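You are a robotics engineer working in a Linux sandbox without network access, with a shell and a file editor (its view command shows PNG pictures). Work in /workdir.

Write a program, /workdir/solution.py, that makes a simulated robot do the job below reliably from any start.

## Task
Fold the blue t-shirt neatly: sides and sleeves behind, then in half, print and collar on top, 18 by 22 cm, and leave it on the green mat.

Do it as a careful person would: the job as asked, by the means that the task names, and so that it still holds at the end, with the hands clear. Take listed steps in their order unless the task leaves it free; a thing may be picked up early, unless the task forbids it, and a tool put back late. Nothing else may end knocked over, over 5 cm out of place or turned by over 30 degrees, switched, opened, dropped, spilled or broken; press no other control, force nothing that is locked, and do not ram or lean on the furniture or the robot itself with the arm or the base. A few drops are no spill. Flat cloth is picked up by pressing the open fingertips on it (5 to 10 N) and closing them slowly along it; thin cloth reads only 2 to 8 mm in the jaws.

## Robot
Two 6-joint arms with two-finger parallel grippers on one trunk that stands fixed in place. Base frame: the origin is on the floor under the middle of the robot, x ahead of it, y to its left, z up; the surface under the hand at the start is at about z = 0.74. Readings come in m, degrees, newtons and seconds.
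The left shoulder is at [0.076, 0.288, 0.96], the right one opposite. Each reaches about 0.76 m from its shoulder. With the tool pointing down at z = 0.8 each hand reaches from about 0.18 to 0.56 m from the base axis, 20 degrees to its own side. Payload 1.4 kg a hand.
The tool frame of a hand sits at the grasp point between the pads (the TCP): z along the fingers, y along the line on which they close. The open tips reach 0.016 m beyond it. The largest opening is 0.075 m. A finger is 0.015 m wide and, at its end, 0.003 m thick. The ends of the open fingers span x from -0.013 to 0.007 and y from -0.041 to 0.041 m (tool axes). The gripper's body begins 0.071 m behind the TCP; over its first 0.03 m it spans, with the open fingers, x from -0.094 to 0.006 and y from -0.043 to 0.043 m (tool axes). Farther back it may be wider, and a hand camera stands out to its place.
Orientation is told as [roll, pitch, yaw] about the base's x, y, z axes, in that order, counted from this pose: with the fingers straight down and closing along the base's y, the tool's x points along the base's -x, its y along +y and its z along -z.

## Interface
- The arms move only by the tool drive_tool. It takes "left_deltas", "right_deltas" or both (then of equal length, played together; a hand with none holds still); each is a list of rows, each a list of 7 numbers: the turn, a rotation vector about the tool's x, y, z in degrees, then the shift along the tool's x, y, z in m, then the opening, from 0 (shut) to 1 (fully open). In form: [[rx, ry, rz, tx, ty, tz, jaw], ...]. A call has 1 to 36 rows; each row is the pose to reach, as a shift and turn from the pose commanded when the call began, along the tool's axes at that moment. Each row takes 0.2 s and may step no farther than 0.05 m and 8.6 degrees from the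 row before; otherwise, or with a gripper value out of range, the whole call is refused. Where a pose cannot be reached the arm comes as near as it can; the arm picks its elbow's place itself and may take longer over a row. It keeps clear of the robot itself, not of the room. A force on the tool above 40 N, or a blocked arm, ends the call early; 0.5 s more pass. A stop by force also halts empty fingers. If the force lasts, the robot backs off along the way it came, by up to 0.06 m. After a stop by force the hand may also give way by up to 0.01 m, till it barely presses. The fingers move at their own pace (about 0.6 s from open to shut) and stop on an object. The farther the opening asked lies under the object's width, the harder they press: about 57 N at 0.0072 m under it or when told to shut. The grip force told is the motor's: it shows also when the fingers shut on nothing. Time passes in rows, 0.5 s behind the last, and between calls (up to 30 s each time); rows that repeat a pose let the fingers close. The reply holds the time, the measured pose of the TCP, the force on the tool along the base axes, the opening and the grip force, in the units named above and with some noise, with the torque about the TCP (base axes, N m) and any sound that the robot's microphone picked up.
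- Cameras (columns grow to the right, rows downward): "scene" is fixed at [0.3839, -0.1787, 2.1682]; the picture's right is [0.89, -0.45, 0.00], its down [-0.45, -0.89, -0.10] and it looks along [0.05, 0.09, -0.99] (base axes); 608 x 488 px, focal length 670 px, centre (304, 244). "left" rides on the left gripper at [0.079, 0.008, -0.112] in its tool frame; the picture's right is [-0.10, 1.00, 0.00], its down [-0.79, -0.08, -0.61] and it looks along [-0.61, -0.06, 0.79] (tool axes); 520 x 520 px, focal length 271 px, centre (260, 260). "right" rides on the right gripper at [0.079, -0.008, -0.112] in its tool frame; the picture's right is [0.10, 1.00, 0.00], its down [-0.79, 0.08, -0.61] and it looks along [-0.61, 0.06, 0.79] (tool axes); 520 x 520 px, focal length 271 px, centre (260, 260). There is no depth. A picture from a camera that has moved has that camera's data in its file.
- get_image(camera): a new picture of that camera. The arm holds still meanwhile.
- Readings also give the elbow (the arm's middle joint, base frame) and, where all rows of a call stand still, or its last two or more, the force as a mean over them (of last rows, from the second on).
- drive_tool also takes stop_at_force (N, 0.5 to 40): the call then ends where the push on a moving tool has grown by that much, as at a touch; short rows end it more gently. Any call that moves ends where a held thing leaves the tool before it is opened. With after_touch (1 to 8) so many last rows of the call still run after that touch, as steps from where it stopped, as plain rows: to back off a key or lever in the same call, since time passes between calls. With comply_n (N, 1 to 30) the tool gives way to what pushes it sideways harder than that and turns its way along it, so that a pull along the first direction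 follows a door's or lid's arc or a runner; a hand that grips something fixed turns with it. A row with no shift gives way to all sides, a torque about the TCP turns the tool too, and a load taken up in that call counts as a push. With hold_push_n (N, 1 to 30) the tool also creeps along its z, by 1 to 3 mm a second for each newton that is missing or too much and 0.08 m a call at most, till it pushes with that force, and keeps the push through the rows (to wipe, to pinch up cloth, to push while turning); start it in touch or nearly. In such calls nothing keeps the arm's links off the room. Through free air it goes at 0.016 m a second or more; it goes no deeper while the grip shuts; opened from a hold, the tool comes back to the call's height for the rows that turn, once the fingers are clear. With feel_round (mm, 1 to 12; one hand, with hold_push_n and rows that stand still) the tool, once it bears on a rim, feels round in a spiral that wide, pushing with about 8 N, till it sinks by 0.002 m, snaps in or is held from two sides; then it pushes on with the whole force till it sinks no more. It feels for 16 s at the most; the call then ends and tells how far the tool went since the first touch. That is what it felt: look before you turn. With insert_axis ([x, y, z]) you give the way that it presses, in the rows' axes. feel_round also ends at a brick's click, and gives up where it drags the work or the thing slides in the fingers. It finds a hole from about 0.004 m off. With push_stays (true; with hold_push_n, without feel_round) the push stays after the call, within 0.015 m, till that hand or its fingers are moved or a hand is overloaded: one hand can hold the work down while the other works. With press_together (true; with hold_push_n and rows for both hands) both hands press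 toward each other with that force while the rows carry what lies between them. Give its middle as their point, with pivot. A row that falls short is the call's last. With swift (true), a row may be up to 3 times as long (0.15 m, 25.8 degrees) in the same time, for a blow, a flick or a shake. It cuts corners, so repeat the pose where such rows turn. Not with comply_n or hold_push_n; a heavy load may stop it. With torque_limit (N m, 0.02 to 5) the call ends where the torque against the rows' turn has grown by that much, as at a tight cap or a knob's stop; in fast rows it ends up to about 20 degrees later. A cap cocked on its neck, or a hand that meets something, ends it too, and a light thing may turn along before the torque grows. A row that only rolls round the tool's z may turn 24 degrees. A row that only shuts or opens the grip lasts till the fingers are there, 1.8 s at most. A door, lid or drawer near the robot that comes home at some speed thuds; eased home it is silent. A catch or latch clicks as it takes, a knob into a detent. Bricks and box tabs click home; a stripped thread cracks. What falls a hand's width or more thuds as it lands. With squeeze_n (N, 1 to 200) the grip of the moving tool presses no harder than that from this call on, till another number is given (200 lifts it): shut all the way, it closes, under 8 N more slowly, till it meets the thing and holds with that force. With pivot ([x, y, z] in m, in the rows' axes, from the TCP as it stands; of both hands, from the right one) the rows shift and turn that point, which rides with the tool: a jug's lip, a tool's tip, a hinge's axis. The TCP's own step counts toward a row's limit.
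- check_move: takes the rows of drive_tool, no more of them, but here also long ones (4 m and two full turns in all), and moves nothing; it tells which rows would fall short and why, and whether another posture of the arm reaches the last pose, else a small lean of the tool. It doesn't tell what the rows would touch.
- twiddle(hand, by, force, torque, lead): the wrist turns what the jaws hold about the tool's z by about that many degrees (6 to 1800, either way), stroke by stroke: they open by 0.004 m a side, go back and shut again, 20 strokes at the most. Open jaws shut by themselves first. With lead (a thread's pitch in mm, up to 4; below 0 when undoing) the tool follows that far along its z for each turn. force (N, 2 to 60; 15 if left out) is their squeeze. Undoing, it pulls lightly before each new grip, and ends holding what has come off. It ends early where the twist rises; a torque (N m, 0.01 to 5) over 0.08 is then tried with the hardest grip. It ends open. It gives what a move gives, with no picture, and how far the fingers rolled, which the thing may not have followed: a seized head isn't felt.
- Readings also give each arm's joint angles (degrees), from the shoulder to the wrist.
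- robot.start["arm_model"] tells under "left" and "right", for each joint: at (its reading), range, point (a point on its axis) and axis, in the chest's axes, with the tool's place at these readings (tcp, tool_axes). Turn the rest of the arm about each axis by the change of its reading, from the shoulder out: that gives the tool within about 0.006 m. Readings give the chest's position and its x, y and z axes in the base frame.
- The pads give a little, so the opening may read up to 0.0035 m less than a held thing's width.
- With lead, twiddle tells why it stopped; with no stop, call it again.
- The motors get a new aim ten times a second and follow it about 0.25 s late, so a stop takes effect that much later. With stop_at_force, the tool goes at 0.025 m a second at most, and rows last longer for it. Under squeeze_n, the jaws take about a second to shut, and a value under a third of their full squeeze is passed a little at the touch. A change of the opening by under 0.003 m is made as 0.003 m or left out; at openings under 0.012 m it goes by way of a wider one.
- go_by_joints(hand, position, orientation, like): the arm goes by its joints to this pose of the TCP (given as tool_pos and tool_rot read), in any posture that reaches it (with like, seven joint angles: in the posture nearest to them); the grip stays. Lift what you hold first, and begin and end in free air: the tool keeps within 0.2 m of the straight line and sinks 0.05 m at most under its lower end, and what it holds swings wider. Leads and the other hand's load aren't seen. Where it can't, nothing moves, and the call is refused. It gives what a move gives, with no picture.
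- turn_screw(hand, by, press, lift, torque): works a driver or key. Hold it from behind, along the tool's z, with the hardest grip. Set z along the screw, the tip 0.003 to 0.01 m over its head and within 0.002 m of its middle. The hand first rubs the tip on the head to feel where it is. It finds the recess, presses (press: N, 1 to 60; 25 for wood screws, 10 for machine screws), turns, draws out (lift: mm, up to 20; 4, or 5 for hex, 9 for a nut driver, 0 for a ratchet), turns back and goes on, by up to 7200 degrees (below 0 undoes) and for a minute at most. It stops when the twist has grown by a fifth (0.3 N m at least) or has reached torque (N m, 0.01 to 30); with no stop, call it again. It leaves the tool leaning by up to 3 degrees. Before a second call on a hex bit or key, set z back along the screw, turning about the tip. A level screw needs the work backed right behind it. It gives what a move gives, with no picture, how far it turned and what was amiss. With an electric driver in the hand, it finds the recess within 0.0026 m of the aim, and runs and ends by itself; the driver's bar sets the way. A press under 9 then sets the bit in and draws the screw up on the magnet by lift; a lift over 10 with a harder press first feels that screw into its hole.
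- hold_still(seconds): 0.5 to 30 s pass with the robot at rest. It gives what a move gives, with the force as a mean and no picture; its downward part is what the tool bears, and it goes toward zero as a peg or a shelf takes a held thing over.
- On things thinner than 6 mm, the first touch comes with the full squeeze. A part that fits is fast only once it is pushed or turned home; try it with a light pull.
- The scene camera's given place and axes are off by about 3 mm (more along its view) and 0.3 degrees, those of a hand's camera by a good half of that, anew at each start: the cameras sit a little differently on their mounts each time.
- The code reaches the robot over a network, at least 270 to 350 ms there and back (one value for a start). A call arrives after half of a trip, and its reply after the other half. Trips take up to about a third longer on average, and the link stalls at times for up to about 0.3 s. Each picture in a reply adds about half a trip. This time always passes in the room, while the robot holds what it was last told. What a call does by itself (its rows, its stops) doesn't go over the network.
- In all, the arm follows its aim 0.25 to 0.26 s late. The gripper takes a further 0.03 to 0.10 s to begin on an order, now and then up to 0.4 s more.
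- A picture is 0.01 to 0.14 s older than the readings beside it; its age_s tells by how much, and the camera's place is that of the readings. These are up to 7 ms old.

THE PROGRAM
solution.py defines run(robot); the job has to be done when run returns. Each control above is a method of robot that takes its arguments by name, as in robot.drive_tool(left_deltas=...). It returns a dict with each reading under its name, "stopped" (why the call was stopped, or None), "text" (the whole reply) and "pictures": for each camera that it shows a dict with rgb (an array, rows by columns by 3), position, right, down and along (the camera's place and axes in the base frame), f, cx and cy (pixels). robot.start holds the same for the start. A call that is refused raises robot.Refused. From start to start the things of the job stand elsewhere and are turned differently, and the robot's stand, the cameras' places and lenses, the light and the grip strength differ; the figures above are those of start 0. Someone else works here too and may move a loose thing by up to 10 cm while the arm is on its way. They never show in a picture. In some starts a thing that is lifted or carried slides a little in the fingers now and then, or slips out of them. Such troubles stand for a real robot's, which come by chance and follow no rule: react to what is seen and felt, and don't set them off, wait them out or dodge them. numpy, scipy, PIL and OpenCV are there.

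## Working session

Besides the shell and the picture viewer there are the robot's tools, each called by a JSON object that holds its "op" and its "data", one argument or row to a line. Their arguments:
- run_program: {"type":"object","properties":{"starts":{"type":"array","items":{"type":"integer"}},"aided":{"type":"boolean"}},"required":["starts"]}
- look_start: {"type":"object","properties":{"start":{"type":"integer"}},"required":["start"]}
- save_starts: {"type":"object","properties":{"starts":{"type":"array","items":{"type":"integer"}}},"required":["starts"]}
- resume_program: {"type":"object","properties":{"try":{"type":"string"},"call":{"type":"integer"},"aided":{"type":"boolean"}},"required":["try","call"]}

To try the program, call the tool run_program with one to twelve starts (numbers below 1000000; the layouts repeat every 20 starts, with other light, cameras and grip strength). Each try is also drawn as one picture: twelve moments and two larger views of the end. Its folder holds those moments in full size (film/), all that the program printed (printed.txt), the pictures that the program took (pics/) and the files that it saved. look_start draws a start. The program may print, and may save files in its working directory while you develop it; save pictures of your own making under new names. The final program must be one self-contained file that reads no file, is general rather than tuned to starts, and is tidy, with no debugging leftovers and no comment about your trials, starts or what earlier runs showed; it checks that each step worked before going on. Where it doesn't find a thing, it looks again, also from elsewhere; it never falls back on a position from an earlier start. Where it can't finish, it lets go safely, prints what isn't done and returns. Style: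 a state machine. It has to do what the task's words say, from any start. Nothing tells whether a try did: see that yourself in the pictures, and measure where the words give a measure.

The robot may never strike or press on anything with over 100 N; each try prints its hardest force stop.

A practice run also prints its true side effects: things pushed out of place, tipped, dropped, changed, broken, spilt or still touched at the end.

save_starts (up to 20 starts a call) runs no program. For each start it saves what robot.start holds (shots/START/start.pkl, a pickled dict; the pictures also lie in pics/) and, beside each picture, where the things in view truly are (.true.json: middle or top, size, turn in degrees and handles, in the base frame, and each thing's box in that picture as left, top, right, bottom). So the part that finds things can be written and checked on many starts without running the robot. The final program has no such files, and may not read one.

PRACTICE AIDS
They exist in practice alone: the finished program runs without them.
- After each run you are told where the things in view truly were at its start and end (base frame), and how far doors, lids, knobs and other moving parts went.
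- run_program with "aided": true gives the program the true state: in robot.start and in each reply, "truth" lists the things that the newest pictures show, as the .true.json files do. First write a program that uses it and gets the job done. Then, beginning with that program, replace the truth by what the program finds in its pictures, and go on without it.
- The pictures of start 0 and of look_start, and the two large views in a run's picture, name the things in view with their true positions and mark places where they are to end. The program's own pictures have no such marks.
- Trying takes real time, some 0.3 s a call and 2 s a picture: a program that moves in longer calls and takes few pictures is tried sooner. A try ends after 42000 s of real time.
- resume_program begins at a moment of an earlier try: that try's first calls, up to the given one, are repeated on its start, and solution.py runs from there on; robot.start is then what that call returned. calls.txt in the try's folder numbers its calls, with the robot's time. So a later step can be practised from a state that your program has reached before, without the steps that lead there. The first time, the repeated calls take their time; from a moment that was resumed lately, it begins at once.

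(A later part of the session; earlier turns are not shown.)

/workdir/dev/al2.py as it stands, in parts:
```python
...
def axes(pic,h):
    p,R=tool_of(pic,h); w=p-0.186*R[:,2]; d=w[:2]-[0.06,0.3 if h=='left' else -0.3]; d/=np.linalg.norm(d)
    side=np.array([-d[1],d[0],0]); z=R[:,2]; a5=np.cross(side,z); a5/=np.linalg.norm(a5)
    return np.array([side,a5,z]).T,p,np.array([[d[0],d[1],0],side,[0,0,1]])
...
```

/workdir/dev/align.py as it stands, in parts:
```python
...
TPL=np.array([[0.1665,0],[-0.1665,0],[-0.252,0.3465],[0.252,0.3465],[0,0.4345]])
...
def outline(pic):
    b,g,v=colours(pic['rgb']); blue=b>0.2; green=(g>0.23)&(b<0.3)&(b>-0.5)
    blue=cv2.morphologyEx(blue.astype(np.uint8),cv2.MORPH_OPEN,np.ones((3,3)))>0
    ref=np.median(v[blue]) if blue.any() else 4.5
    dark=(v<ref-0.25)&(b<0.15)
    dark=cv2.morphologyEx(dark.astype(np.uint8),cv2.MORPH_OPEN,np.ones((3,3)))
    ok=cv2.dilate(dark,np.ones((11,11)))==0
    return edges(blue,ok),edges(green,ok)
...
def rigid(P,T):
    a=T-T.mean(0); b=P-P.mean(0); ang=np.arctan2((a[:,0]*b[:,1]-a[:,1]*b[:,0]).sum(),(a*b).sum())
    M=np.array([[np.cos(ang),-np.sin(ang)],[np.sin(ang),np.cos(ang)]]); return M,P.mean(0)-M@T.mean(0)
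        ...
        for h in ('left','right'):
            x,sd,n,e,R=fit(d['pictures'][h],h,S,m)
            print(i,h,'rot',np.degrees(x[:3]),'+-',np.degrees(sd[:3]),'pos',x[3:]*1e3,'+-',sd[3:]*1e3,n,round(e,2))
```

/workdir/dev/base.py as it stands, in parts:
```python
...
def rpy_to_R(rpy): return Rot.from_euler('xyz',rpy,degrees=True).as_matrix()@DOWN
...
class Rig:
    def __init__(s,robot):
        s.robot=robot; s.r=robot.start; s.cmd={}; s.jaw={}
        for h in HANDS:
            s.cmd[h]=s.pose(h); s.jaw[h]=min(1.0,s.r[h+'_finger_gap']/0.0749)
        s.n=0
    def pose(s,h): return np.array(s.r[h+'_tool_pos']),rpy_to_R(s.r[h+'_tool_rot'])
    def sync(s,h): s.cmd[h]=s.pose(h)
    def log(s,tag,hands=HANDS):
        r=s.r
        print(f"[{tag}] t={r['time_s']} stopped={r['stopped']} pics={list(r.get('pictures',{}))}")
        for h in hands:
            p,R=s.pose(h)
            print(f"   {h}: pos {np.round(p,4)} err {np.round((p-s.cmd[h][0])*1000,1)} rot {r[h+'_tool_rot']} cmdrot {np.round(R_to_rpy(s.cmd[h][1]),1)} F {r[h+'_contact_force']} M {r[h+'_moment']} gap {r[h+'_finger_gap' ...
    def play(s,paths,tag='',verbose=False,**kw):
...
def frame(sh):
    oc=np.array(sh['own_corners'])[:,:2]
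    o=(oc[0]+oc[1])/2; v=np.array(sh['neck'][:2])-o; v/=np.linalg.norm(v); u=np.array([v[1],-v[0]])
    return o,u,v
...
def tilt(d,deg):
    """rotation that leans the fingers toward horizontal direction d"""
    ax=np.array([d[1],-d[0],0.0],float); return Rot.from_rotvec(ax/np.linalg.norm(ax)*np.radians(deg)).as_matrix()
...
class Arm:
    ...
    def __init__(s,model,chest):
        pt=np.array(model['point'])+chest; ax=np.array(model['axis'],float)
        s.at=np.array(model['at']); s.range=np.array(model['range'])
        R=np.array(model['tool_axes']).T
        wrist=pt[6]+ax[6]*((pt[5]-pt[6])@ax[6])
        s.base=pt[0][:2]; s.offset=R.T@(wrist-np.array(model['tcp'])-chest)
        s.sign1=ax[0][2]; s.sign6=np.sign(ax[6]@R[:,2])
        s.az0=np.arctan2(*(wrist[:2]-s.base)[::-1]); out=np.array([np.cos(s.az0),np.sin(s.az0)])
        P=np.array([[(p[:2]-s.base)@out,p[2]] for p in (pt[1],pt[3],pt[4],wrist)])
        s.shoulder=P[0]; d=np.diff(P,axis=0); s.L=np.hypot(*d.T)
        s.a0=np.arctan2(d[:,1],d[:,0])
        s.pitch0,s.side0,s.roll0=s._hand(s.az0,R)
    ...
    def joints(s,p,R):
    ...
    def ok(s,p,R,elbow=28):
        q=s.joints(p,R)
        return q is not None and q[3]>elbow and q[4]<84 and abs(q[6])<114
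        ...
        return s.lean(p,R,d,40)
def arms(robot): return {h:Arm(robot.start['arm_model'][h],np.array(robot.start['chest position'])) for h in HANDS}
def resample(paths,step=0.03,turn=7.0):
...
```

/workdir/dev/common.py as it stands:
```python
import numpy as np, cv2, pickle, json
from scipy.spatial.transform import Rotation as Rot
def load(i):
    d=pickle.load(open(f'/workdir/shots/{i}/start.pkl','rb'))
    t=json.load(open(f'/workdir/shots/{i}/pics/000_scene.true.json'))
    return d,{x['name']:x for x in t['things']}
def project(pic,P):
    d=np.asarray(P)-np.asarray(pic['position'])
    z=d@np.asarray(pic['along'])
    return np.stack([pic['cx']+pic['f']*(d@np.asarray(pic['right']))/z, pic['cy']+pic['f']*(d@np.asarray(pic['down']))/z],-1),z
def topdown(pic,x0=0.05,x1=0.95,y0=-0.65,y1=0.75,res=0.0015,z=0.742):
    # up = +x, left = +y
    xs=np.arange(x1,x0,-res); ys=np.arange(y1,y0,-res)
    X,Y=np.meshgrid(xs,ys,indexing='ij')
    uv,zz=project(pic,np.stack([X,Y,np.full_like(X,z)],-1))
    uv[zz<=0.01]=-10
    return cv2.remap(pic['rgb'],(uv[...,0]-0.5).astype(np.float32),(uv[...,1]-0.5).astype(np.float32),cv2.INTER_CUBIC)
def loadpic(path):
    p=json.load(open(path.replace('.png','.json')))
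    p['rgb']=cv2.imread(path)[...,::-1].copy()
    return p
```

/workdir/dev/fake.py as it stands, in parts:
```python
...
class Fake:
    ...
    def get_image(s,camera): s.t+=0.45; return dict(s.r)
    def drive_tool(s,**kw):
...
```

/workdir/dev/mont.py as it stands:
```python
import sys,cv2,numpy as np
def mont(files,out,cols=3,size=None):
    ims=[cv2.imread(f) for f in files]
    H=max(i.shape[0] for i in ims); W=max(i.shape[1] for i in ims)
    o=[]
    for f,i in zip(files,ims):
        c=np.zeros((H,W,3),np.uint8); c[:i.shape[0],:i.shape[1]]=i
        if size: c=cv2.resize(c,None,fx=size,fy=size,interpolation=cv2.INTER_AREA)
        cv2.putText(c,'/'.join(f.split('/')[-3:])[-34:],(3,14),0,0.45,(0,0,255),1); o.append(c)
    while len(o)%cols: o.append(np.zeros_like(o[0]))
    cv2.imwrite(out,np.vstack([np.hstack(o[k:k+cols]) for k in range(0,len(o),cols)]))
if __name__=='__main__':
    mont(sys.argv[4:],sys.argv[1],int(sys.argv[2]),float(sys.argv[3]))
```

```bash
cd /workdir && cat > /tmp/r.py <<'EOF'
import sys; sys.path.insert(0,'/workdir/dev')
from base import *
from common import load
class Rb: pass
rb=Rb(); rb.start,_=load(0); A=arms(rb)['left']
for toe in (0,10,20,30):
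  for lean in (20,25,30,35,40):
    yaw=-90+toe
    R0=rpy_to_R([0,0,yaw]); d=-R0[:2,0]
    R=tilt(d,lean)@R0
    res=[]
    for y in (0.075,0.035):
      xs=[x for x in np.arange(0.3,0.75,0.002) if all(A.ok(np.array([x,y,z])-R@[-0.003,0,0.016],R) for z in (0.735,0.78))]
      res.append(round(max(xs),3) if xs else None)
    body=[(R@(np.array([-0.094,s,-0.071])-[-0.003,0,0.016]))[1] for s in (-0.043,0.043)]
    print(toe,lean,res,np.round(body,3), A.joints(np.array([res[0],0.075,0.78])-R@[-0.003,0,0.016],R).round(0))
for i in range(20):
    d,t=load(i); s=t['blue t-shirt']; print(i,t['green mat']['top'][:2],s['own_corners'][0][:2],s['own_corners'][1][:2],np.round(d['chest position'],3),end=' | \n' if i%2 else ' | ')
EOF
python3 /tmp/r.py; python3 dev/mont.py /tmp/b.png 3 0.8 runs/005_start0/film/*0[2-7]*.png 2>/dev/null; ls runs/005_start0/film
```

```text
0 20 [np.float64(0.556), np.float64(0.54)] [-0.056 -0.056] [ 22.  73.   0.  30.  69.  89. -67.]
0 25 [np.float64(0.564), np.float64(0.55)] [-0.046 -0.046] [ 20.  73.   0.  30.  67.  89. -68.]
0 30 [np.float64(0.572), np.float64(0.56)] [-0.035 -0.035] [ 18.  74.   0.  30.  66.  89. -69.]
0 35 [np.float64(0.58), np.float64(0.57)] [-0.025 -0.025] [ 16.  76.   0.  28.  65.  89. -70.]
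0 40 [np.float64(0.586), np.float64(0.578)] [-0.014 -0.014] [ 15.  76.   0.  28.  63.  89. -71.]
10 20 [np.float64(0.564), np.float64(0.548)] [-0.062 -0.047] [ 22.  73.   0.  30.  66.  89. -56.]
10 25 [np.float64(0.576), np.float64(0.562)] [-0.052 -0.038] [ 20.  73.   0.  31.  63.  89. -57.]
10 30 [np.float64(0.588), np.float64(0.576)] [-0.042 -0.027] [ 18.  74.   0.  30.  60.  89. -58.]
10 35 [np.float64(0.6), np.float64(0.59)] [-0.032 -0.017] [ 16.  76.   0.  28.  59.  89. -59.]
10 40 [np.float64(0.61), np.float64(0.6)] [-0.021 -0.006] [ 15.  76.   0.  29.  56.  89. -59.]
20 20 [np.float64(0.572), np.float64(0.556)] [-0.067 -0.038] [ 22.  74.   0.  29.  63.  89. -46.]
20 25 [np.float64(0.588), np.float64(0.574)] [-0.058 -0.028] [ 20.  74.   0.  29.  60.  89. -47.]
20 30 [np.float64(0.602), np.float64(0.59)] [-0.048 -0.018] [ 18.  74.   0.  31.  55.  89. -48.]
20 35 [np.float64(0.618), np.float64(0.606)] [-0.038 -0.008] [ 17.  76.   0.  28.  53.  89. -48.]
20 40 [np.float64(0.63), np.float64(0.622)] [-0.028  0.002] [ 15.  76.   0.  31.  48.  89. -48.]
30 20 [np.float64(0.578), np.float64(0.562)] [-0.07  -0.027] [ 22.  74.   0.  30.  61.  89. -36.]
30 25 [np.float64(0.598), np.float64(0.582)] [-0.061 -0.018] [ 20.  75.   0.  28.  57.  89. -37.]
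30 30 [np.float64(0.616), np.float64(0.602)] [-0.052 -0.009] [ 19.  75.   0.  28.  53.  89. -37.]
30 35 [np.float64(0.632), np.float64(0.62)] [-0.043  0.   ] [ 17.  75.   0.  31.  47.  89. -37.]
30 40 [np.float64(0.65), np.float64(0.638)] [-0.033  0.01 ] [ 15.  77.   0.  28.  43.  89. -37.]
0 [0.55, -0.302] [0.593, -0.054] [0.271, 0.033] [-0.   -0.    0.96] | 1 [0.55, -0.302] [0.676, -0.002] [0.343, -0.011] [ 0.   -0.    0.96] | 
2 [0.5, -0.202] [0.556, 0.028] [0.226, 0.076] [ 0.   -0.    0.96] | 3 [0.55, -0.252] [0.586, -0.061] [0.266, 0.031] [0.   0.   0.96] | 
4 [0.55, -0.302] [0.603, -0.111] [0.273, -0.064] [0.   0.   0.96] | 5 [0.5, -0.202] [0.653, 0.121] [0.326, 0.06] [-0.    0.    0.96] | 
6 [0.55, -0.202] [0.618, 0.022] [0.287, 0.06] [0.   0.   0.96] | 7 [0.55, -0.302] [0.685, -0.022] [0.355, -0.069] [-0.   -0.    0.96] | 
8 [0.55, -0.202] [0.605, 0.049] [0.285, 0.143] [ 0.   -0.    0.96] | 9 [0.55, -0.302] [0.63, -0.075] [0.298, -0.051] [-0.    0.    0.96] | 
10 [0.55, -0.202] [0.677, 0.078] [0.346, 0.038] [-0.   -0.    0.96] | 11 [0.55, -0.302] [0.719, -0.014] [0.39, -0.064] [-0.    0.    0.96] | 
12 [0.5, -0.252] [0.593, 0.041] [0.262, 0.074] [-0.   -0.    0.96] | 13 [0.5, -0.202] [0.613, 0.104] [0.281, 0.089] [-0.    0.    0.96] | 
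14 [0.5, -0.202] [0.599, 0.02] [0.266, 0.025] [ 0.   -0.    0.96] | 15 [0.5, -0.202] [0.548, 0.068] [0.232, 0.172] [ 0.   -0.    0.96] | 
16 [0.55, -0.352] [0.647, -0.067] [0.316, -0.098] [-0.   -0.    0.96] | 17 [0.5, -0.202] [0.544, 0.1] [0.214, 0.143] [-0.    0.    0.96] | 
18 [0.5, -0.202] [0.535, -0.003] [0.217, 0.097] [ 0.   -0.    0.96] | 19 [0.55, -0.352] [0.607, -0.131] [0.274, -0.128] [-0.    0.    0.96] | 
00_0s.png
01_14s.png
02_15s.png
03_31s.png
04_31s.png
05_48s.png
06_58s.png
07_65s.png
08_71s.png
09_77s.png
10_84s.png
11_85s.png
```

```bash
mkdir -p /workdir/src && cd /workdir && cat > src/a_geometry.py <<'EOF'
"""Fold the blue t-shirt to 18 x 22 cm, print and collar on top, and leave it on the green mat."""
import cv2
import numpy as np
from scipy.optimize import least_squares
from scipy.spatial.transform import Rotation

TABLE_Z = 0.74
CLOTH_Z = 0.743
WIDTH, LENGTH = 0.18, 0.22

# The flat shirt's outline: u across, v from the middle of the hem to the collar.
HALF_OUTLINE = np.array([(0.1655, 0), (0.1665, 0.262), (0.204, 0.249), (0.258, 0.338),
                         (0.238, 0.354), (0.152, 0.402), (0.076, 0.431), (0.054, 0.447),
                         (0.03, 0.435), (0, 0.432)])
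SHIRT = np.vstack([HALF_OUTLINE, (HALF_OUTLINE * [-1, 1])[-2::-1]])


class Trouble(Exception):
    """A step did not go as it should."""


# ---------------------------------------------------------------- plane geometry

def unit(vector):
    return np.asarray(vector, float) / np.linalg.norm(vector)


def heading(degrees):
    return np.array([np.cos(np.radians(degrees)), np.sin(np.radians(degrees))])


def bearing(vector):
    return np.degrees(np.arctan2(vector[1], vector[0]))


def wrap(degrees):
    return (degrees + 180) % 360 - 180


class Frame:
    """A place on the table: an origin, and axes u and v turned by `angle` from x and y."""

    def __init__(self, origin, angle):
        self.origin, self.angle = np.array(origin, float), float(angle)
        self.u, self.v = heading(angle), heading(angle + 90)

    def world(self, points):
        return self.origin + np.asarray(points, float) @ [self.u, self.v]

    def local(self, points):
        return (np.asarray(points, float) - self.origin) @ np.array([self.u, self.v]).T

    @staticmethod
    def through(local, world, angle):
        """The frame of that angle which has its point `local` at `world`."""
        return Frame(np.asarray(world) - Frame((0, 0), angle).world(local), angle)


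def rectangle(width, length):
    return np.array([(1, -1), (1, 1), (-1, 1), (-1, -1)]) * [width / 2, length / 2]


def clipped(polygon, side, limit):
    """The part of a polygon where side * u <= limit."""
    kept = []
    for a, b in zip(polygon, np.roll(polygon, -1, 0)):
        over_a, over_b = side * a[0] - limit, side * b[0] - limit
        if over_a <= 0:
            kept.append(a)
        if over_a * over_b < 0:
            kept.append(a + (b - a) * over_a / (over_a - over_b))
    return np.array(kept)


def distance_outside(points, polygon):
    """Signed distances of points from an anticlockwise polygon, negative inside."""
    sides = np.roll(polygon, -1, 0) - polygon
    offsets = points[:, None] - polygon
    along = np.clip((offsets * sides).sum(-1) / (sides ** 2).sum(-1), 0, 1)
    distance = np.linalg.norm(offsets - along[..., None] * sides, axis=-1).min(1)
    spans = (offsets[..., 1] >= 0) != (offsets[..., 1] >= sides[:, 1])
    left = (sides[:, 0] * offsets[..., 1] - sides[:, 1] * offsets[..., 0]) * sides[:, 1] > 0
    return np.where((spans & left).sum(1) % 2, -distance, distance)


def robust_fit(misfit, spread, scales=(8, 3, 1)):
    """The parameters that make misfit() small, outliers aside; `spread` is their expected size."""
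    def residuals(x, scale):
        r = misfit(x * spread) / scale
        return np.r_[0.4 * scale * np.sign(r) * np.sqrt(np.log1p(r ** 2)), x]

    x = np.zeros(len(spread))
    for scale in scales:
        x = least_squares(residuals, x, args=(scale,), max_nfev=25).x
    return x * spread

EOF
cat > src/b_vision.py <<'EOF'

# ---------------------------------------------------------------- seeing

MAP_CORNER, MAP_CELL, MAP_SHAPE = np.array([0.04, -0.72]), 0.002, (460, 760)
MAP_POINTS = MAP_CORNER + MAP_CELL * np.dstack(np.indices(MAP_SHAPE))


def cleaned(mask, size=3):
    return cv2.morphologyEx(mask.astype(np.uint8), cv2.MORPH_OPEN, np.ones((size, size))) > 0


def largest_patch(mask):
    """The largest connected patch of a mask, with its holes filled."""
    contours, _ = cv2.findContours(mask.astype(np.uint8), cv2.RETR_EXTERNAL, cv2.CHAIN_APPROX_NONE)
    patch = np.zeros(mask.shape, np.uint8)
    if contours:
        cv2.drawContours(patch, [max(contours, key=cv2.contourArea)], -1, 1, -1)
    return patch > 0


def drawn(polygon):
    """A polygon on the table, as a mask of the map."""
    mask = np.zeros(MAP_SHAPE, np.uint8)
    cells = np.round((polygon - MAP_CORNER)[:, ::-1] / MAP_CELL * 16).astype(np.int32)
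    return cv2.fillPoly(mask, [cells], 1, shift=4) > 0


class View:
    """One picture, sorted by colour, and the camera that took it."""

    def __init__(self, picture):
        self.position = np.array(picture["position"], float)
        self.axes = np.array([picture[name] for name in ("right", "down", "along")], float)
        self.focal, self.centre = picture["f"], np.array([picture["cx"], picture["cy"]])
        logs = np.log(cv2.GaussianBlur(picture["rgb"].astype(np.float32), (0, 0), 0.8) + 8)
        red, green, blue = logs.transpose(2, 0, 1)
        self.brightness = green
        self.blue = cleaned(blue - red > 0.22)
        self.green = cleaned((green - (red + blue) / 2 > 0.2) & (green - red > 0.15)
                             & (green - blue > 0.1))
        self.blue &= ~self.green
        self.blue_edge = self._edge(self.blue)
        self.green_edge = self._edge(self.green)

    def _edge(self, mask):
        """Pixels where a mask ends on the table, and not at a dark part of the robot."""
        rows, columns = np.nonzero(mask[:, 1:] != mask[:, :-1])
        across = np.c_[columns + 1.0, rows + 0.5]
        rows, columns = np.nonzero(mask[1:] != mask[:-1])
        pixels = np.vstack([across, np.c_[columns + 0.5, rows + 1.0]])
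        pixels = pixels[((pixels > 6) & (pixels < np.array(mask.shape[::-1]) - 6)).all(1)][::3]
        down, right = np.gradient(cv2.GaussianBlur(mask.astype(np.float32), (0, 0), 2))
        columns, rows = pixels.astype(int).T
        inward = np.c_[right[rows, columns], down[rows, columns]]
        inward *= 5 / (np.linalg.norm(inward, axis=1, keepdims=True) + 1e-9)
        inside, outside = (self.brightness[tuple((pixels + sign * inward).astype(int).T[::-1])]
                           for sign in (1, -1))
        return pixels[outside > inside - 0.15]

    def on_table(self, pixels, z=CLOTH_Z, turn=np.eye(3), position=None):
        """Where the rays through pixels meet the height z, and how far away that is."""
        position = self.position if position is None else position
        rays = np.c_[(pixels - self.centre) / self.focal, np.ones(len(pixels))] @ self.axes @ turn.T
        depth = (z - position[2]) / np.minimum(rays[:, 2], -1e-3)
        return position[:2] + depth[:, None] * rays[:, :2], depth

    def mapped(self, mask, z=CLOTH_Z):
        """A mask of the picture as a mask of the map."""
        rays = (np.dstack([MAP_POINTS, np.full(MAP_SHAPE, z)]) - self.position) @ self.axes.T
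        pixels = self.centre - 0.5 + self.focal * rays[..., :2] / np.maximum(rays[..., 2:], 1e-3)
        return cv2.remap(mask.astype(np.float32), pixels.astype(np.float32), None,
                         cv2.INTER_LINEAR) > 0.5

    def seen(self):
        return self.mapped(np.ones_like(self.blue))


def search(mask, seen, outline, angles):
    """The frame, roughly, in which an outline best covers a mask of the map."""
    step = 4
    evidence = cv2.resize(np.where(mask, 1, -0.3 * seen).astype(np.float32), None, fx=1 / step,
                          fy=1 / step, interpolation=cv2.INTER_AREA)
    middle = (outline.min(0) + outline.max(0)) / 2
    size = int(np.linalg.norm(outline - middle, axis=1).max() / (step * MAP_CELL)) + 1
    best = -np.inf, None
    for angle in angles:
        cells = Frame.through(middle, (0, 0), angle).world(outline) / (step * MAP_CELL) + size
        stamp = cv2.fillPoly(np.zeros((2 * size + 1,) * 2, np.float32),
                             [np.round(cells[:, ::-1]).astype(np.int32)], 1)
        score = cv2.filter2D(evidence, -1, stamp, borderType=cv2.BORDER_CONSTANT)
        cell = np.array(np.unravel_index(score.argmax(), score.shape))
        if score.max() > best[0]:
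            place = MAP_CORNER + MAP_CELL * (step * cell + (step - 1) / 2)
            best = score.max(), Frame.through(middle, place, angle)
    return best[1]


def fit_outline(points, frame, outline_of, spread=()):
    """Move a frame, and set the sizes in outline_of(*sizes), so that it meets edge points."""
    middle = frame.local(points).mean(0)

    def moved(x):
        return Frame.through(middle, frame.world(middle) + x[:2], frame.angle + x[2])

    x = robust_fit(lambda x: distance_outside(moved(x).local(points), outline_of(*x[3:])) / 0.002,
                   np.array([0.03, 0.03, 6, *spread]))
    return moved(x), x[3:]


def edge_points(view, pixels, patch, z=CLOTH_Z):
    """The edge pixels that belong to a patch of the map, as points on the table."""
    points, _ = view.on_table(pixels, z)
    cells = np.round((points - MAP_CORNER) / MAP_CELL).astype(int)
    on_map = ((cells >= 0) & (cells < MAP_SHAPE)).all(1)
    rim = cv2.morphologyEx(patch.astype(np.uint8), cv2.MORPH_GRADIENT, np.ones((7, 7)))
    return points[on_map][rim[tuple(cells[on_map].T)] > 0]

EOF
cat > /tmp/t1.py <<'EOF'
import sys,time; sys.path.insert(0,'/workdir/dev')
exec(open('/workdir/src/a_geometry.py').read()+open('/workdir/src/b_vision.py').read())
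from common import load
from align import rigid,TPL
np.set_printoptions(precision=1,suppress=True,linewidth=200)
ims=[]
for i in range(20):
    d,t=load(i); t0=time.time(); v=View(d['pictures']['scene']); m=v.mapped(v.blue); seen=v.seen()
    f=search(m,seen,SHIRT,range(-180,180,5)); pts=edge_points(v,v.blue_edge,m)
    f2,_=fit_outline(pts,f,lambda:SHIRT)
    sh=t['blue t-shirt']; M,o=rigid(np.array(sh['own_corners']+[sh['neck']])[:,:2],TPL)
    g=largest_patch(v.mapped(v.green)); P=MAP_POINTS[g].astype(np.float32); c,s,a=cv2.minAreaRect(P)
    mf,ms=fit_outline(edge_points(v,v.green_edge,g),Frame(c,a),lambda a,b:rectangle(s[0]+a,s[1]+b),(0.01,0.01))
    print(i,'coarse',(f.world([0,.2])-o-M@[0,.2])*1e3,'fine',(f2.world([0,.2])-o-M@[0,.2])*1e3,round(f2.angle-bearing(M[:,0]),2),len(pts),'in',np.mean(abs(distance_outside(f2.local(pts),SHIRT))<0.004).round(2),'mat',(mf.origin-t['green mat']['top'][:2])*1e3,round(mf.angle,1),(np.array(s)+ms)*1e3,round(time.time()-t0,2))
    if i<4:
        for c in ('scene','left','right'):
            v=View(d['pictures'][c]); im=d['pictures'][c]['rgb'].copy()
            for e,col in ((v.blue_edge,(255,0,0)),(v.green_edge,(255,255,0))):
                for p in e.astype(int): cv2.circle(im,tuple(p),1,col,-1)
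            ims.append(cv2.resize(im,(400,360)))
cv2.imwrite('/tmp/a.png',np.vstack([np.hstack(ims[k::3]) for k in range(3)])[...,::-1])
EOF
python3 /tmp/t1.py
```

```text
0 coarse [0.6 6.1] fine [4.9 5.8] 0.03 315 in 0.89 mat [4.5 4.9] 90.0 [278. 318.] 0.61
1 coarse [ 3.3 10. ] fine [2.5 5.6] -0.13 226 in 0.99 mat [1.6 1.6] -0.1 [319.5 279.6] 0.41
2 coarse [ 3.4 -6.1] fine [ 0.3 -5.4] 0.16 242 in 0.95 mat [ 1.5 -3.9] 90.1 [277.5 317.1] 0.34
3 coarse [3.9 3. ] fine [2.6 2. ] 0.14 220 in 0.93 mat [2.6 1.9] 90.0 [276.9 316.9] 0.34
4 coarse [-3.3  5.3] fine [-2.8  1.2] 0.18 259 in 0.93 mat [-2.7  0.8] -0.0 [319.9 279.8] 0.31
5 coarse [2.2 5.1] fine [-2.6  5.8] -0.04 288 in 0.97 mat [-0.8  2.6] 0.2 [320.2 279.7] 0.3
6 coarse [-2.3 -3.9] fine [0.2 0.4] -0.09 235 in 0.98 mat [ 0.6 -1. ] 90.1 [279.5 319.6] 0.28
7 coarse [-6.7 11. ] fine [-7.3  6.9] -0.48 326 in 0.96 mat [-8.9  3.6] 89.7 [279.4 320.1] 0.38
8 coarse [-8.6 -3.2] fine [-7.1  0.7] 0.09 237 in 0.99 mat [-6.   3.7] 90.2 [275.9 315.5] 0.3
9 coarse [2.8 3.2] fine [-1.2  2.1] 0.19 182 in 1.0 mat [-0.7  2.5] 90.0 [279.4 319.6] 0.3
10 coarse [5.2 3.1] fine [1.1 3.5] -0.38 242 in 1.0 mat [-1.3  1.8] 89.8 [279.1 318.9] 0.36
11 coarse [-4.8  5.3] fine [-2.8  4.1] -0.34 249 in 1.0 mat [-4.6  3.1] -0.3 [318.2 277.9] 0.28
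12 coarse [-6.5 -4.8] fine [-9.4 -1.2] 0.13 331 in 0.99 mat [-7.8 -2.1] 90.2 [278.9 318.5] 0.3
13 coarse [4.7 3.2] fine [1.6 2.3] -0.08 259 in 0.99 mat [ 0.6 -0.2] 89.9 [279.5 319.4] 0.27
14 coarse [0.1 5. ] fine [-4.  2.] -0.1 302 in 0.93 mat [-4.4  2.4] 89.8 [277.1 315.6] 0.3
15 coarse [-2.2  7.3] fine [-7.6  7.8] 0.2 312 in 0.94 mat [-6.1  6.2] 90.2 [278.9 319.4] 0.32
16 coarse [ 5.7 -0.8] fine [ 2.2 -1. ] -0.38 233 in 0.88 mat [ 0.7 -0.6] -0.2 [316.8 276.8] 0.3
17 coarse [10.2  4.3] fine [6.8 1.4] -0.48 221 in 0.95 mat [2.3 2.1] 89.6 [277.5 317.3] 0.26
18 coarse [0.6 6.6] fine [-0.8  2.6] 0.17 220 in 0.96 mat [-0.7  4. ] 0.0 [317.1 277.5] 0.3
19 coarse [9. 5.] fine [5.8 3.1] -0.0 247 in 0.95 mat [4.3 3.3] -0.1 [317.3 277.5] 0.34
```

View /tmp/a.png

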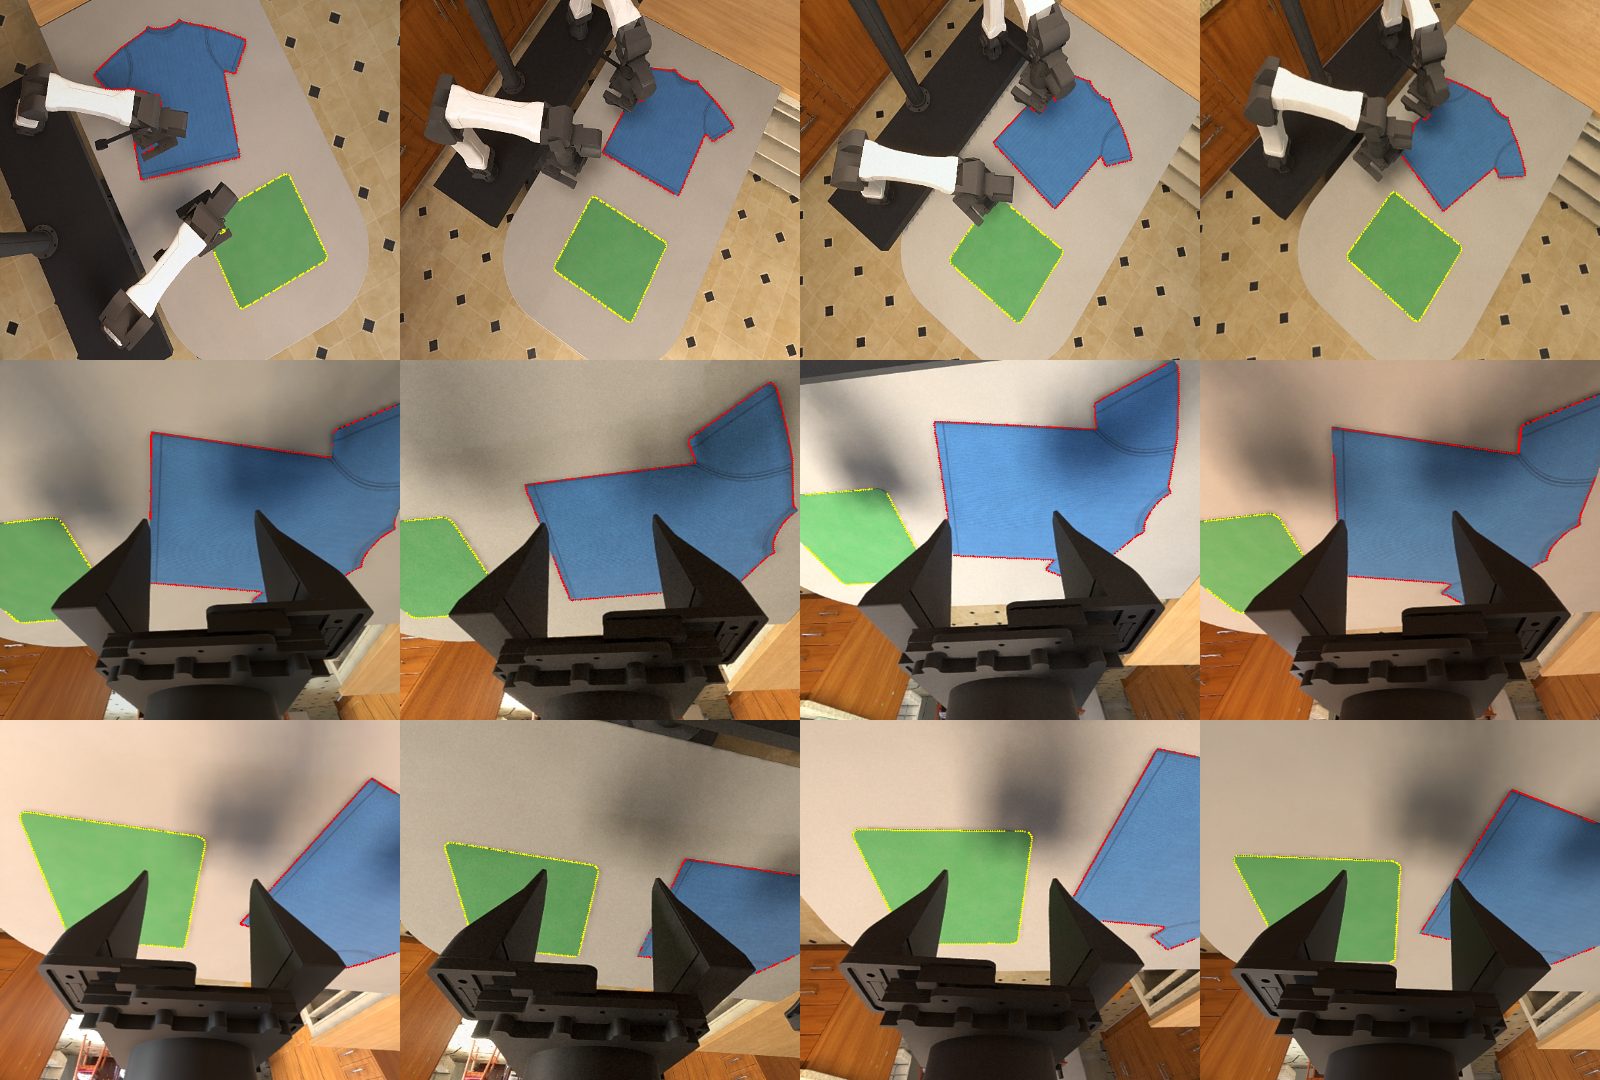

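```bash
cd /workdir && cat > src/c_motion.py <<'EOF'

# ---------------------------------------------------------------- moving

# A pose is an array: the fingertips' x, y, z, the hand's yaw, the way the fingers lean
# (degrees toward x and toward y) and the gap between them.
XY, Z, YAW, LEAN, GAP = slice(0, 2), 2, 3, slice(4, 6), 6
DOWN = np.diag([-1.0, 1.0, -1.0])
TIP = np.array([-0.003, 0, 0.016])
OPENING = 0.075
HOVER_Z, TRAVEL_Z = 0.775, 0.83
# Balls (tool x, y, z, radius) round camera, gripper and wrist, to keep off the robot's front.
HULL = np.array([(0.079, 0, -0.112, 0.02), (-0.094, 0.043, -0.085, 0.006),
                 (-0.094, -0.043, -0.085, 0.006), (0, 0, -0.09, 0.051), (0, 0, -0.19, 0.051)])
FRONT_X, FRONT_Y = 0.167, 0.45


def pose(place, z, yaw, lean=(0, 0), gap=0.0):
    return np.array([*place, z, yaw, *lean, gap], float)


def changed(old, part, value):
    new = old.copy()
    new[part] = value
    return new


def leaning(lean):
    return Rotation.from_rotvec([lean[1], -lean[0], 0], degrees=True).as_matrix()


def orientation(of):
    return leaning(of[LEAN]) @ Rotation.from_euler("z", of[YAW], degrees=True).as_matrix() @ DOWN


class Hand:
    """One arm: its geometry, what it reads, and what it was last told."""

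    def __init__(self, name, start):
        self.name, self.side = name, 1 if name == "left" else -1
        self.wrist_error = np.zeros(3)
        model, chest = start["arm_model"][name], np.array(start["chest position"])
        points, axes = np.array(model["point"]) + chest, np.array(model["axis"], float)
        tool = np.array(model["tool_axes"]).T
        wrist = points[6] + axes[6] * ((points[5] - points[6]) @ axes[6])
        self.base = points[0][:2]
        self.wrist = tool.T @ (wrist - model["tcp"] - chest)
        out = unit(wrist[:2] - self.base)
        chain = np.array([((p[:2] - self.base) @ out, p[2]) for p in (*points[[1, 3, 4]], wrist)])
        links = np.diff(chain, axis=0)
        self.shoulder, self.lengths = chain[0], np.hypot(*links.T)
        slopes = np.array([bearing(link) for link in links])
        pitch, roll = self._pitch_and_roll(out, tool)
        self.last_link = slopes[2] - pitch
        self.roll_sign = np.sign(axes[6] @ tool[:, 2])
        self.zeros = np.array(model["at"])[[3, 4, 6]] - [*-np.diff(slopes), self.roll_sign * roll]
        self.read(start)
        self.take_over()

    @staticmethod
    def _pitch_and_roll(out, tool):
        pitch = bearing((tool[:2, 2] @ out, tool[2, 2]))
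        cosine, sine = heading(pitch)
        across = np.r_[-sine * out, cosine]
        return pitch, bearing((-tool[:, 0] @ across, tool[:, 1] @ across))

    def wrist_axes(self, tcp, tool):
        out = unit((tcp + tool @ self.wrist)[:2] - self.base)
        sideways = np.array([-out[1], out[0], 0])
        return np.array([sideways, unit(np.cross(sideways, tool[:, 2])), tool[:, 2]])

    def error_turn(self, tcp, tool):
        """The turn from the hand as it is read to the hand as it truly lies."""
        return Rotation.from_rotvec(self.wrist_error @ self.wrist_axes(tcp, tool)).as_matrix()

    def read(self, reply):
        self.tcp = np.array(reply[self.name + "_tool_pos"])
        self.tool = Rotation.from_euler("xyz", reply[self.name + "_tool_rot"],
                                        degrees=True).as_matrix() @ DOWN
        self.gap = reply[self.name + "_finger_gap"]
        self.force = np.array(reply[self.name + "_contact_force"])

    @property
    def measured(self):
        tool = self.error_turn(self.tcp, self.tool) @ self.tool
        fingers = tool[:, 2]
        lean = heading(bearing(fingers)) * np.degrees(np.arccos(np.clip(-fingers[2], -1, 1)))
        tip = self.tcp + tool @ TIP
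        yaw = self.unwound(bearing((leaning(lean).T @ tool @ DOWN)[:, 0]), tip[:2])
        return pose(tip[:2], tip[2], yaw, lean, self.gap)

    def take_over(self, gap=None):
        """Go on from where the hand is, as the robot does after a call that ended early."""
        self.command = self.tcp, self.tool
        self.aim = changed(self.measured, GAP, self.gap if gap is None else gap)

    def unwound(self, yaw, place):
        outward = bearing(place - self.base)
        return outward + wrap(yaw - outward)

    def as_command(self, target):
        tool = orientation(target)
        tcp = target[:3] - tool @ TIP
        return tcp, self.error_turn(tcp, tool).T @ tool

    def reaches(self, target):
        tcp, tool = self.as_command(target)
        wrist = tcp + tool @ self.wrist
        outward = wrist[:2] - self.base
        pitch, roll = self._pitch_and_roll(unit(outward), tool)
        upper, fore, last = self.lengths
        span = (np.array([np.hypot(*outward), wrist[2]]) - self.shoulder
                - last * heading(pitch + self.last_link))
        cosine = (span @ span - upper ** 2 - fore ** 2) / (2 * upper * fore)
        bend = np.degrees(np.arccos(np.clip(cosine, -1, 1)))
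        forearm = bearing(span) + bearing([upper, 0] + fore * heading(bend)) - bend
        elbow, wrist_bend, wrist_roll = wrap(
            self.zeros + [bend, forearm - pitch - self.last_link, self.roll_sign * roll])
        return elbow > 26 and wrist_bend < 84 and abs(wrist_roll) < 113

    @staticmethod
    def intrusion(target):
        """How far the hand would stand into the robot's front."""
        balls = target[:3] + (HULL[:, :3] - TIP) @ orientation(target).T
        ahead = abs(balls[:, 1]) - HULL[:, 3] < FRONT_Y
        return np.max((FRONT_X + HULL[:, 3] - balls[:, 0]) * ahead, initial=0)

    def eased(self, target):
        """The pose, leant and shifted outward as far as the arm needs for it."""
        target = target.copy()
        for _ in range(60):
            if self.reaches(target):
                break
            target[LEAN] += unit(target[XY] - self.base)
        target[0] += self.intrusion(target)
        return target

    def sink(self, place):
        """How far below the table to aim so that the soft arm presses with about 7 N."""
        return 0.002 + 0.08 * np.sum((place - self.base) ** 2)

    def postures(self, places, yaws, turns, leans, gap):
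        """Poses on the table with both fingertips level: the first lean and turn that do for all."""
        for lean in leans:
            for turn in turns:
                along = np.asarray(yaws, float) + turn
                along += self.unwound(along[0], places[0]) - along[0]
                poses = [pose(place, CLOTH_Z, yaw, lean * heading(yaw), gap)
                         for place, yaw in zip(places, along)]
                if all(abs(p[YAW] - bearing(p[XY] - self.base)) < 150 and not self.intrusion(p)
                       and self.reaches(changed(p, Z, TABLE_Z - self.sink(p[XY])))
                       and self.reaches(changed(p, Z, HOVER_Z)) for p in poses):
                    return poses
        return None


class Arms:
    """Both arms, moved together through poses."""

    def __init__(self, robot):
        self.robot = robot
        self.left, self.right = self.hands = [Hand(name, robot.start) for name in ("left", "right")]

    def move(self, paths, step=0.045, settle=0):
        """Take hands through their lists of poses, in rows no longer than `step`."""
        hands = list(paths)
        rows, last = [], np.array([hand.aim for hand in hands])
        for waypoint in zip(*paths.values()):
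            goal = np.array([hand.eased(target) for hand, target in zip(hands, waypoint)])
            way = goal - last
            count = max(1, int(np.ceil(max(np.linalg.norm(way[:, :3], axis=1).max() / step,
                                           np.linalg.norm(way[:, 3:6], axis=1).max() / 7.5))))
            for k in range(1, count + 1):
                rows.append([hand.eased(p) for hand, p in zip(hands, last + way * k / count)])
            last = goal
        self._play(hands, rows + rows[-1:] * settle)

    def _play(self, hands, rows):
        commands, aims = [[hand.command for hand in hands]], [[hand.aim for hand in hands]]
        for row in rows:
            pairs = list(zip(commands[-1], (hand.as_command(p) for hand, p in zip(hands, row))))
            ways = [(b[0] - a[0], Rotation.from_matrix(a[1].T @ b[1]).as_rotvec()) for a, b in pairs]
            count = 1 + int(max(max(np.linalg.norm(shift) / 0.049, np.linalg.norm(turn) / 0.148)
                                for shift, turn in ways))
            for t in np.arange(1, count + 1) / count:
                commands.append([(a[0] + t * shift, a[1] @ Rotation.from_rotvec(t * turn).as_matrix())
                                 for (a, _), (shift, turn) in zip(pairs, ways)])
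                aims.append(row)
        for first in range(1, len(commands), 36):
            last = min(first + 36, len(commands)) - 1
            deltas = {}
            for k, hand in enumerate(hands):
                tcp, tool = hand.command
                deltas[hand.name + "_deltas"] = [
                    [*Rotation.from_matrix(tool.T @ command[k][1]).as_rotvec(degrees=True).tolist(),
                     *(tool.T @ (command[k][0] - tcp)).tolist(),
                     float(np.clip(aim[k][GAP] / OPENING, 0, 1))]
                    for command, aim in zip(commands[first:last + 1], aims[first:last + 1])]
            reply = self.robot.drive_tool(**deltas)
            for hand in self.hands:
                hand.read(reply)
            if reply["stopped"] or "out of reach" in reply["text"]:
                for hand in hands:
                    hand.take_over(0.0 if hand.aim[GAP] == 0 else None)
                raise Trouble(reply["stopped"] or "a hand could not reach its pose")
            for k, hand in enumerate(hands):
                hand.command, hand.aim = commands[last][k], aims[last][k]

    def hover(self, targets):
        """Bring hands up, across, and down to just above their poses on the table."""
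        self.move({hand: [changed(hand.aim, Z, max(hand.aim[Z], TRAVEL_Z)),
                          changed(target, Z, TRAVEL_Z), changed(target, Z, HOVER_Z)]
                   for hand, target in targets.items()}, settle=1)

    def press(self, targets):
        """From hovering, press the fingertips on the cloth."""
        lag = {hand: changed(hand.aim - hand.measured, GAP, 0) for hand in targets}
        sinks = {hand: hand.sink(target[XY]) for hand, target in targets.items()}
        self.move({hand: [changed(target, Z, HOVER_Z - 0.015) + lag[hand],
                          changed(target, Z, target[Z] - sinks[hand]) + lag[hand]]
                   for hand, target in targets.items()}, step=0.012, settle=1)
        missing = {hand: sinks[hand] - (hand.measured[Z] + lag[hand][Z] - hand.aim[Z])
                   for hand in targets}
        if max(map(abs, missing.values())) > 0.002:
            self.move({hand: [changed(hand.aim, Z, hand.aim[Z] - missing[hand])]
                       for hand in targets}, settle=1)

    def lift(self, hands, z=TRAVEL_Z):
        self.move({hand: [changed(hand.aim, Z, max(hand.aim[Z], z))] for hand in hands}, step=0.025)

    def park(self):
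        """Swing both arms out of the scene camera's way."""
        paths = {hand: [changed(hand.aim, Z, max(hand.aim[Z], TRAVEL_Z)),
                        pose((0.30, 0.38 * hand.side), 0.93, 45 * hand.side, gap=0.04),
                        pose((0.20, 0.53 * hand.side), 0.96, 45 * hand.side, gap=0.04)]
                 for hand in self.hands}
        paths = {hand: path for hand, path in paths.items()
                 if np.linalg.norm(hand.aim[:3] - path[-1][:3]) > 0.03}
        if paths:
            self.move(paths, step=0.048)

    def view(self, hand, picture=None):
        """A hand camera's picture, with the camera where it truly lies."""
        view = View(picture or self.robot.get_image(camera=hand.name)["pictures"][hand.name])
        turn = hand.error_turn(hand.tcp, hand.tool)
        view.position = hand.tcp + turn @ (view.position - hand.tcp)
        view.axes = view.axes @ turn.T
        return view

    def calibrate(self, hand, view, shirt, mat):
        """Learn how the wrist lies off its readings, from the outlines of shirt and mat."""
        axes = hand.wrist_axes(hand.tcp, hand.tool)
        edges = []
        for pixels, outline in ((view.blue_edge, shirt), (view.green_edge, mat)):
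            points, depth = view.on_table(pixels)
            edges.append((pixels[(depth < 0.7) & (abs(distance_outside(points, outline)) < 0.15)],
                          outline))

        def misfit(x):
            turn = Rotation.from_rotvec(x[:3] @ axes).as_matrix()
            position = hand.tcp + x[3:] + turn @ (view.position - hand.tcp)
            parts = []
            for pixels, outline in edges:
                points, depth = view.on_table(pixels, CLOTH_Z, turn, position)
                parts.append(distance_outside(points, outline) / (0.0015 + 0.003 * depth))
            return np.concatenate(parts)

        x = robust_fit(misfit, np.array([0.06] * 3 + [0.01] * 3))
        fits = abs(misfit(x)) < 1.5
        if fits.sum() < 100 or fits.mean() < 0.7:
            return False
        hand.wrist_error += x[:3]
        hand.take_over()
        return True

EOF
cat > /tmp/t2.py <<'EOF'
import sys,time; sys.path.insert(0,'/workdir/dev')
exec(''.join(open('/workdir/src/'+f).read() for f in ('a_geometry.py','b_vision.py','c_motion.py')))
from common import load
import base
np.set_printoptions(precision=1,suppress=True,linewidth=200)
class Rb: pass
for i in range(20):
    d,t=load(i); rb=Rb(); rb.start=d; A=Arms(rb); v=View(d['pictures']['scene']); m=v.mapped(v.blue); seen=v.seen()
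    f=search(m,seen,SHIRT,range(-180,180,5)); f,_=fit_outline(edge_points(v,v.blue_edge,m),f,lambda:SHIRT)
    g=largest_patch(v.mapped(v.green)); P=MAP_POINTS[g].astype(np.float32); c,s,a=cv2.minAreaRect(P)
    mf,ms=fit_outline(edge_points(v,v.green_edge,g),Frame(c,a),lambda a,b:rectangle(s[0]+a,s[1]+b),(0.01,0.01))
    out=[]
    for h in A.hands:
        ok=A.calibrate(h,A.view(h,d['pictures'][h.name]),f.world(SHIRT),mf.world(rectangle(*(s+ms)))); out+=[ok,np.degrees(h.wrist_error)]
        c0=h.as_command(h.aim); out.append(round(np.degrees(Rotation.from_matrix(c0[1].T@h.tool).magnitude()),2))
    print(i,*out)
B=base.arms(rb); rng=np.random.default_rng(0); bad=0;n=0
for h in A.hands:
    h.wrist_error*=0
    for k in range(1500):
        p=pose(rng.uniform([0.2,-0.4],[0.7,0.4]),rng.uniform(0.73,1),rng.uniform(-180,180),rng.uniform(-30,30,2))
        a=h.reaches(p); q=B[h.name].joints(*h.as_command(p)); b=q is not None and q[3]>26 and q[4]<84 and abs(q[6])<113; bad+=a!=b; n+=b
print(bad,n)
EOF
python3 /tmp/t2.py
```

```text
0 True [3.9 0.3 1.2] 0.08 True [-0.9  1.1 -3.2] 0.06
1 True [ 2.  -0.   0.6] 0.02 True [ 1.3  0.4 -5.2] 0.1
2 True [-1.4  0.3 -0.1] 0.01 True [-4.2 -0.4  4.6] 0.29
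3 True [-0.2 -2.   1.7] 0.02 True [ 0.2 -0.2  3. ] 0.01
4 True [-1.6 -0.9 -1.6] 0.07 True [-1.6  1.1 -1.5] 0.04
5 True [-1.  -1.5  0.9] 0.03 True [3.7 1.1 1.2] 0.13
6 True [-4.4 -1.3 -0. ] 0.11 True [-0.1  0.5 -0.4] 0.0
7 True [-0.5  0.6  0.2] 0.01 True [1.8 1.7 1. ] 0.09
8 True [-5.2  2.5 -3. ] 0.27 True [ 0.3 -0.4 -3.7] 0.03
9 True [-2.6 -1.7  0.1] 0.08 True [ 0.5 -0.9 -4.1] 0.07
10 True [ 3.2 -0.7 -2.1] 0.13 True [-1.3  1.7  1.8] 0.1
11 True [ 0.2 -1.   2.2] 0.03 True [ 0.5 -1.   4. ] 0.06
12 True [ 2.1 -1.6 -0.3] 0.08 True [-4.3  1.6 -0.8] 0.12
13 True [-3.8  1.7 -1.3] 0.11 True [-0.6 -0.7 -0.2] 0.01
14 True [ 0.7 -1.9  4.1] 0.1 True [1.2 1.  1.8] 0.06
15 True [-0.  -0.6  0.2] 0.0 True [ 5.1 -0.5  0.3] 0.04
16 True [-1.6 -0.4  0.5] 0.01 True [-2.6  0.1  1.2] 0.05
17 True [ 1.2 -1.2  5.7] 0.12 True [-4.2  0.4  3.3] 0.24
18 True [-1.3 -0.2  1.1] 0.02 True [-2.2  1.3 -2.2] 0.08
19 True [-1.4  0.9 -1.6] 0.04 True [ 0.   0.3 -1.4] 0.01
0 667
```

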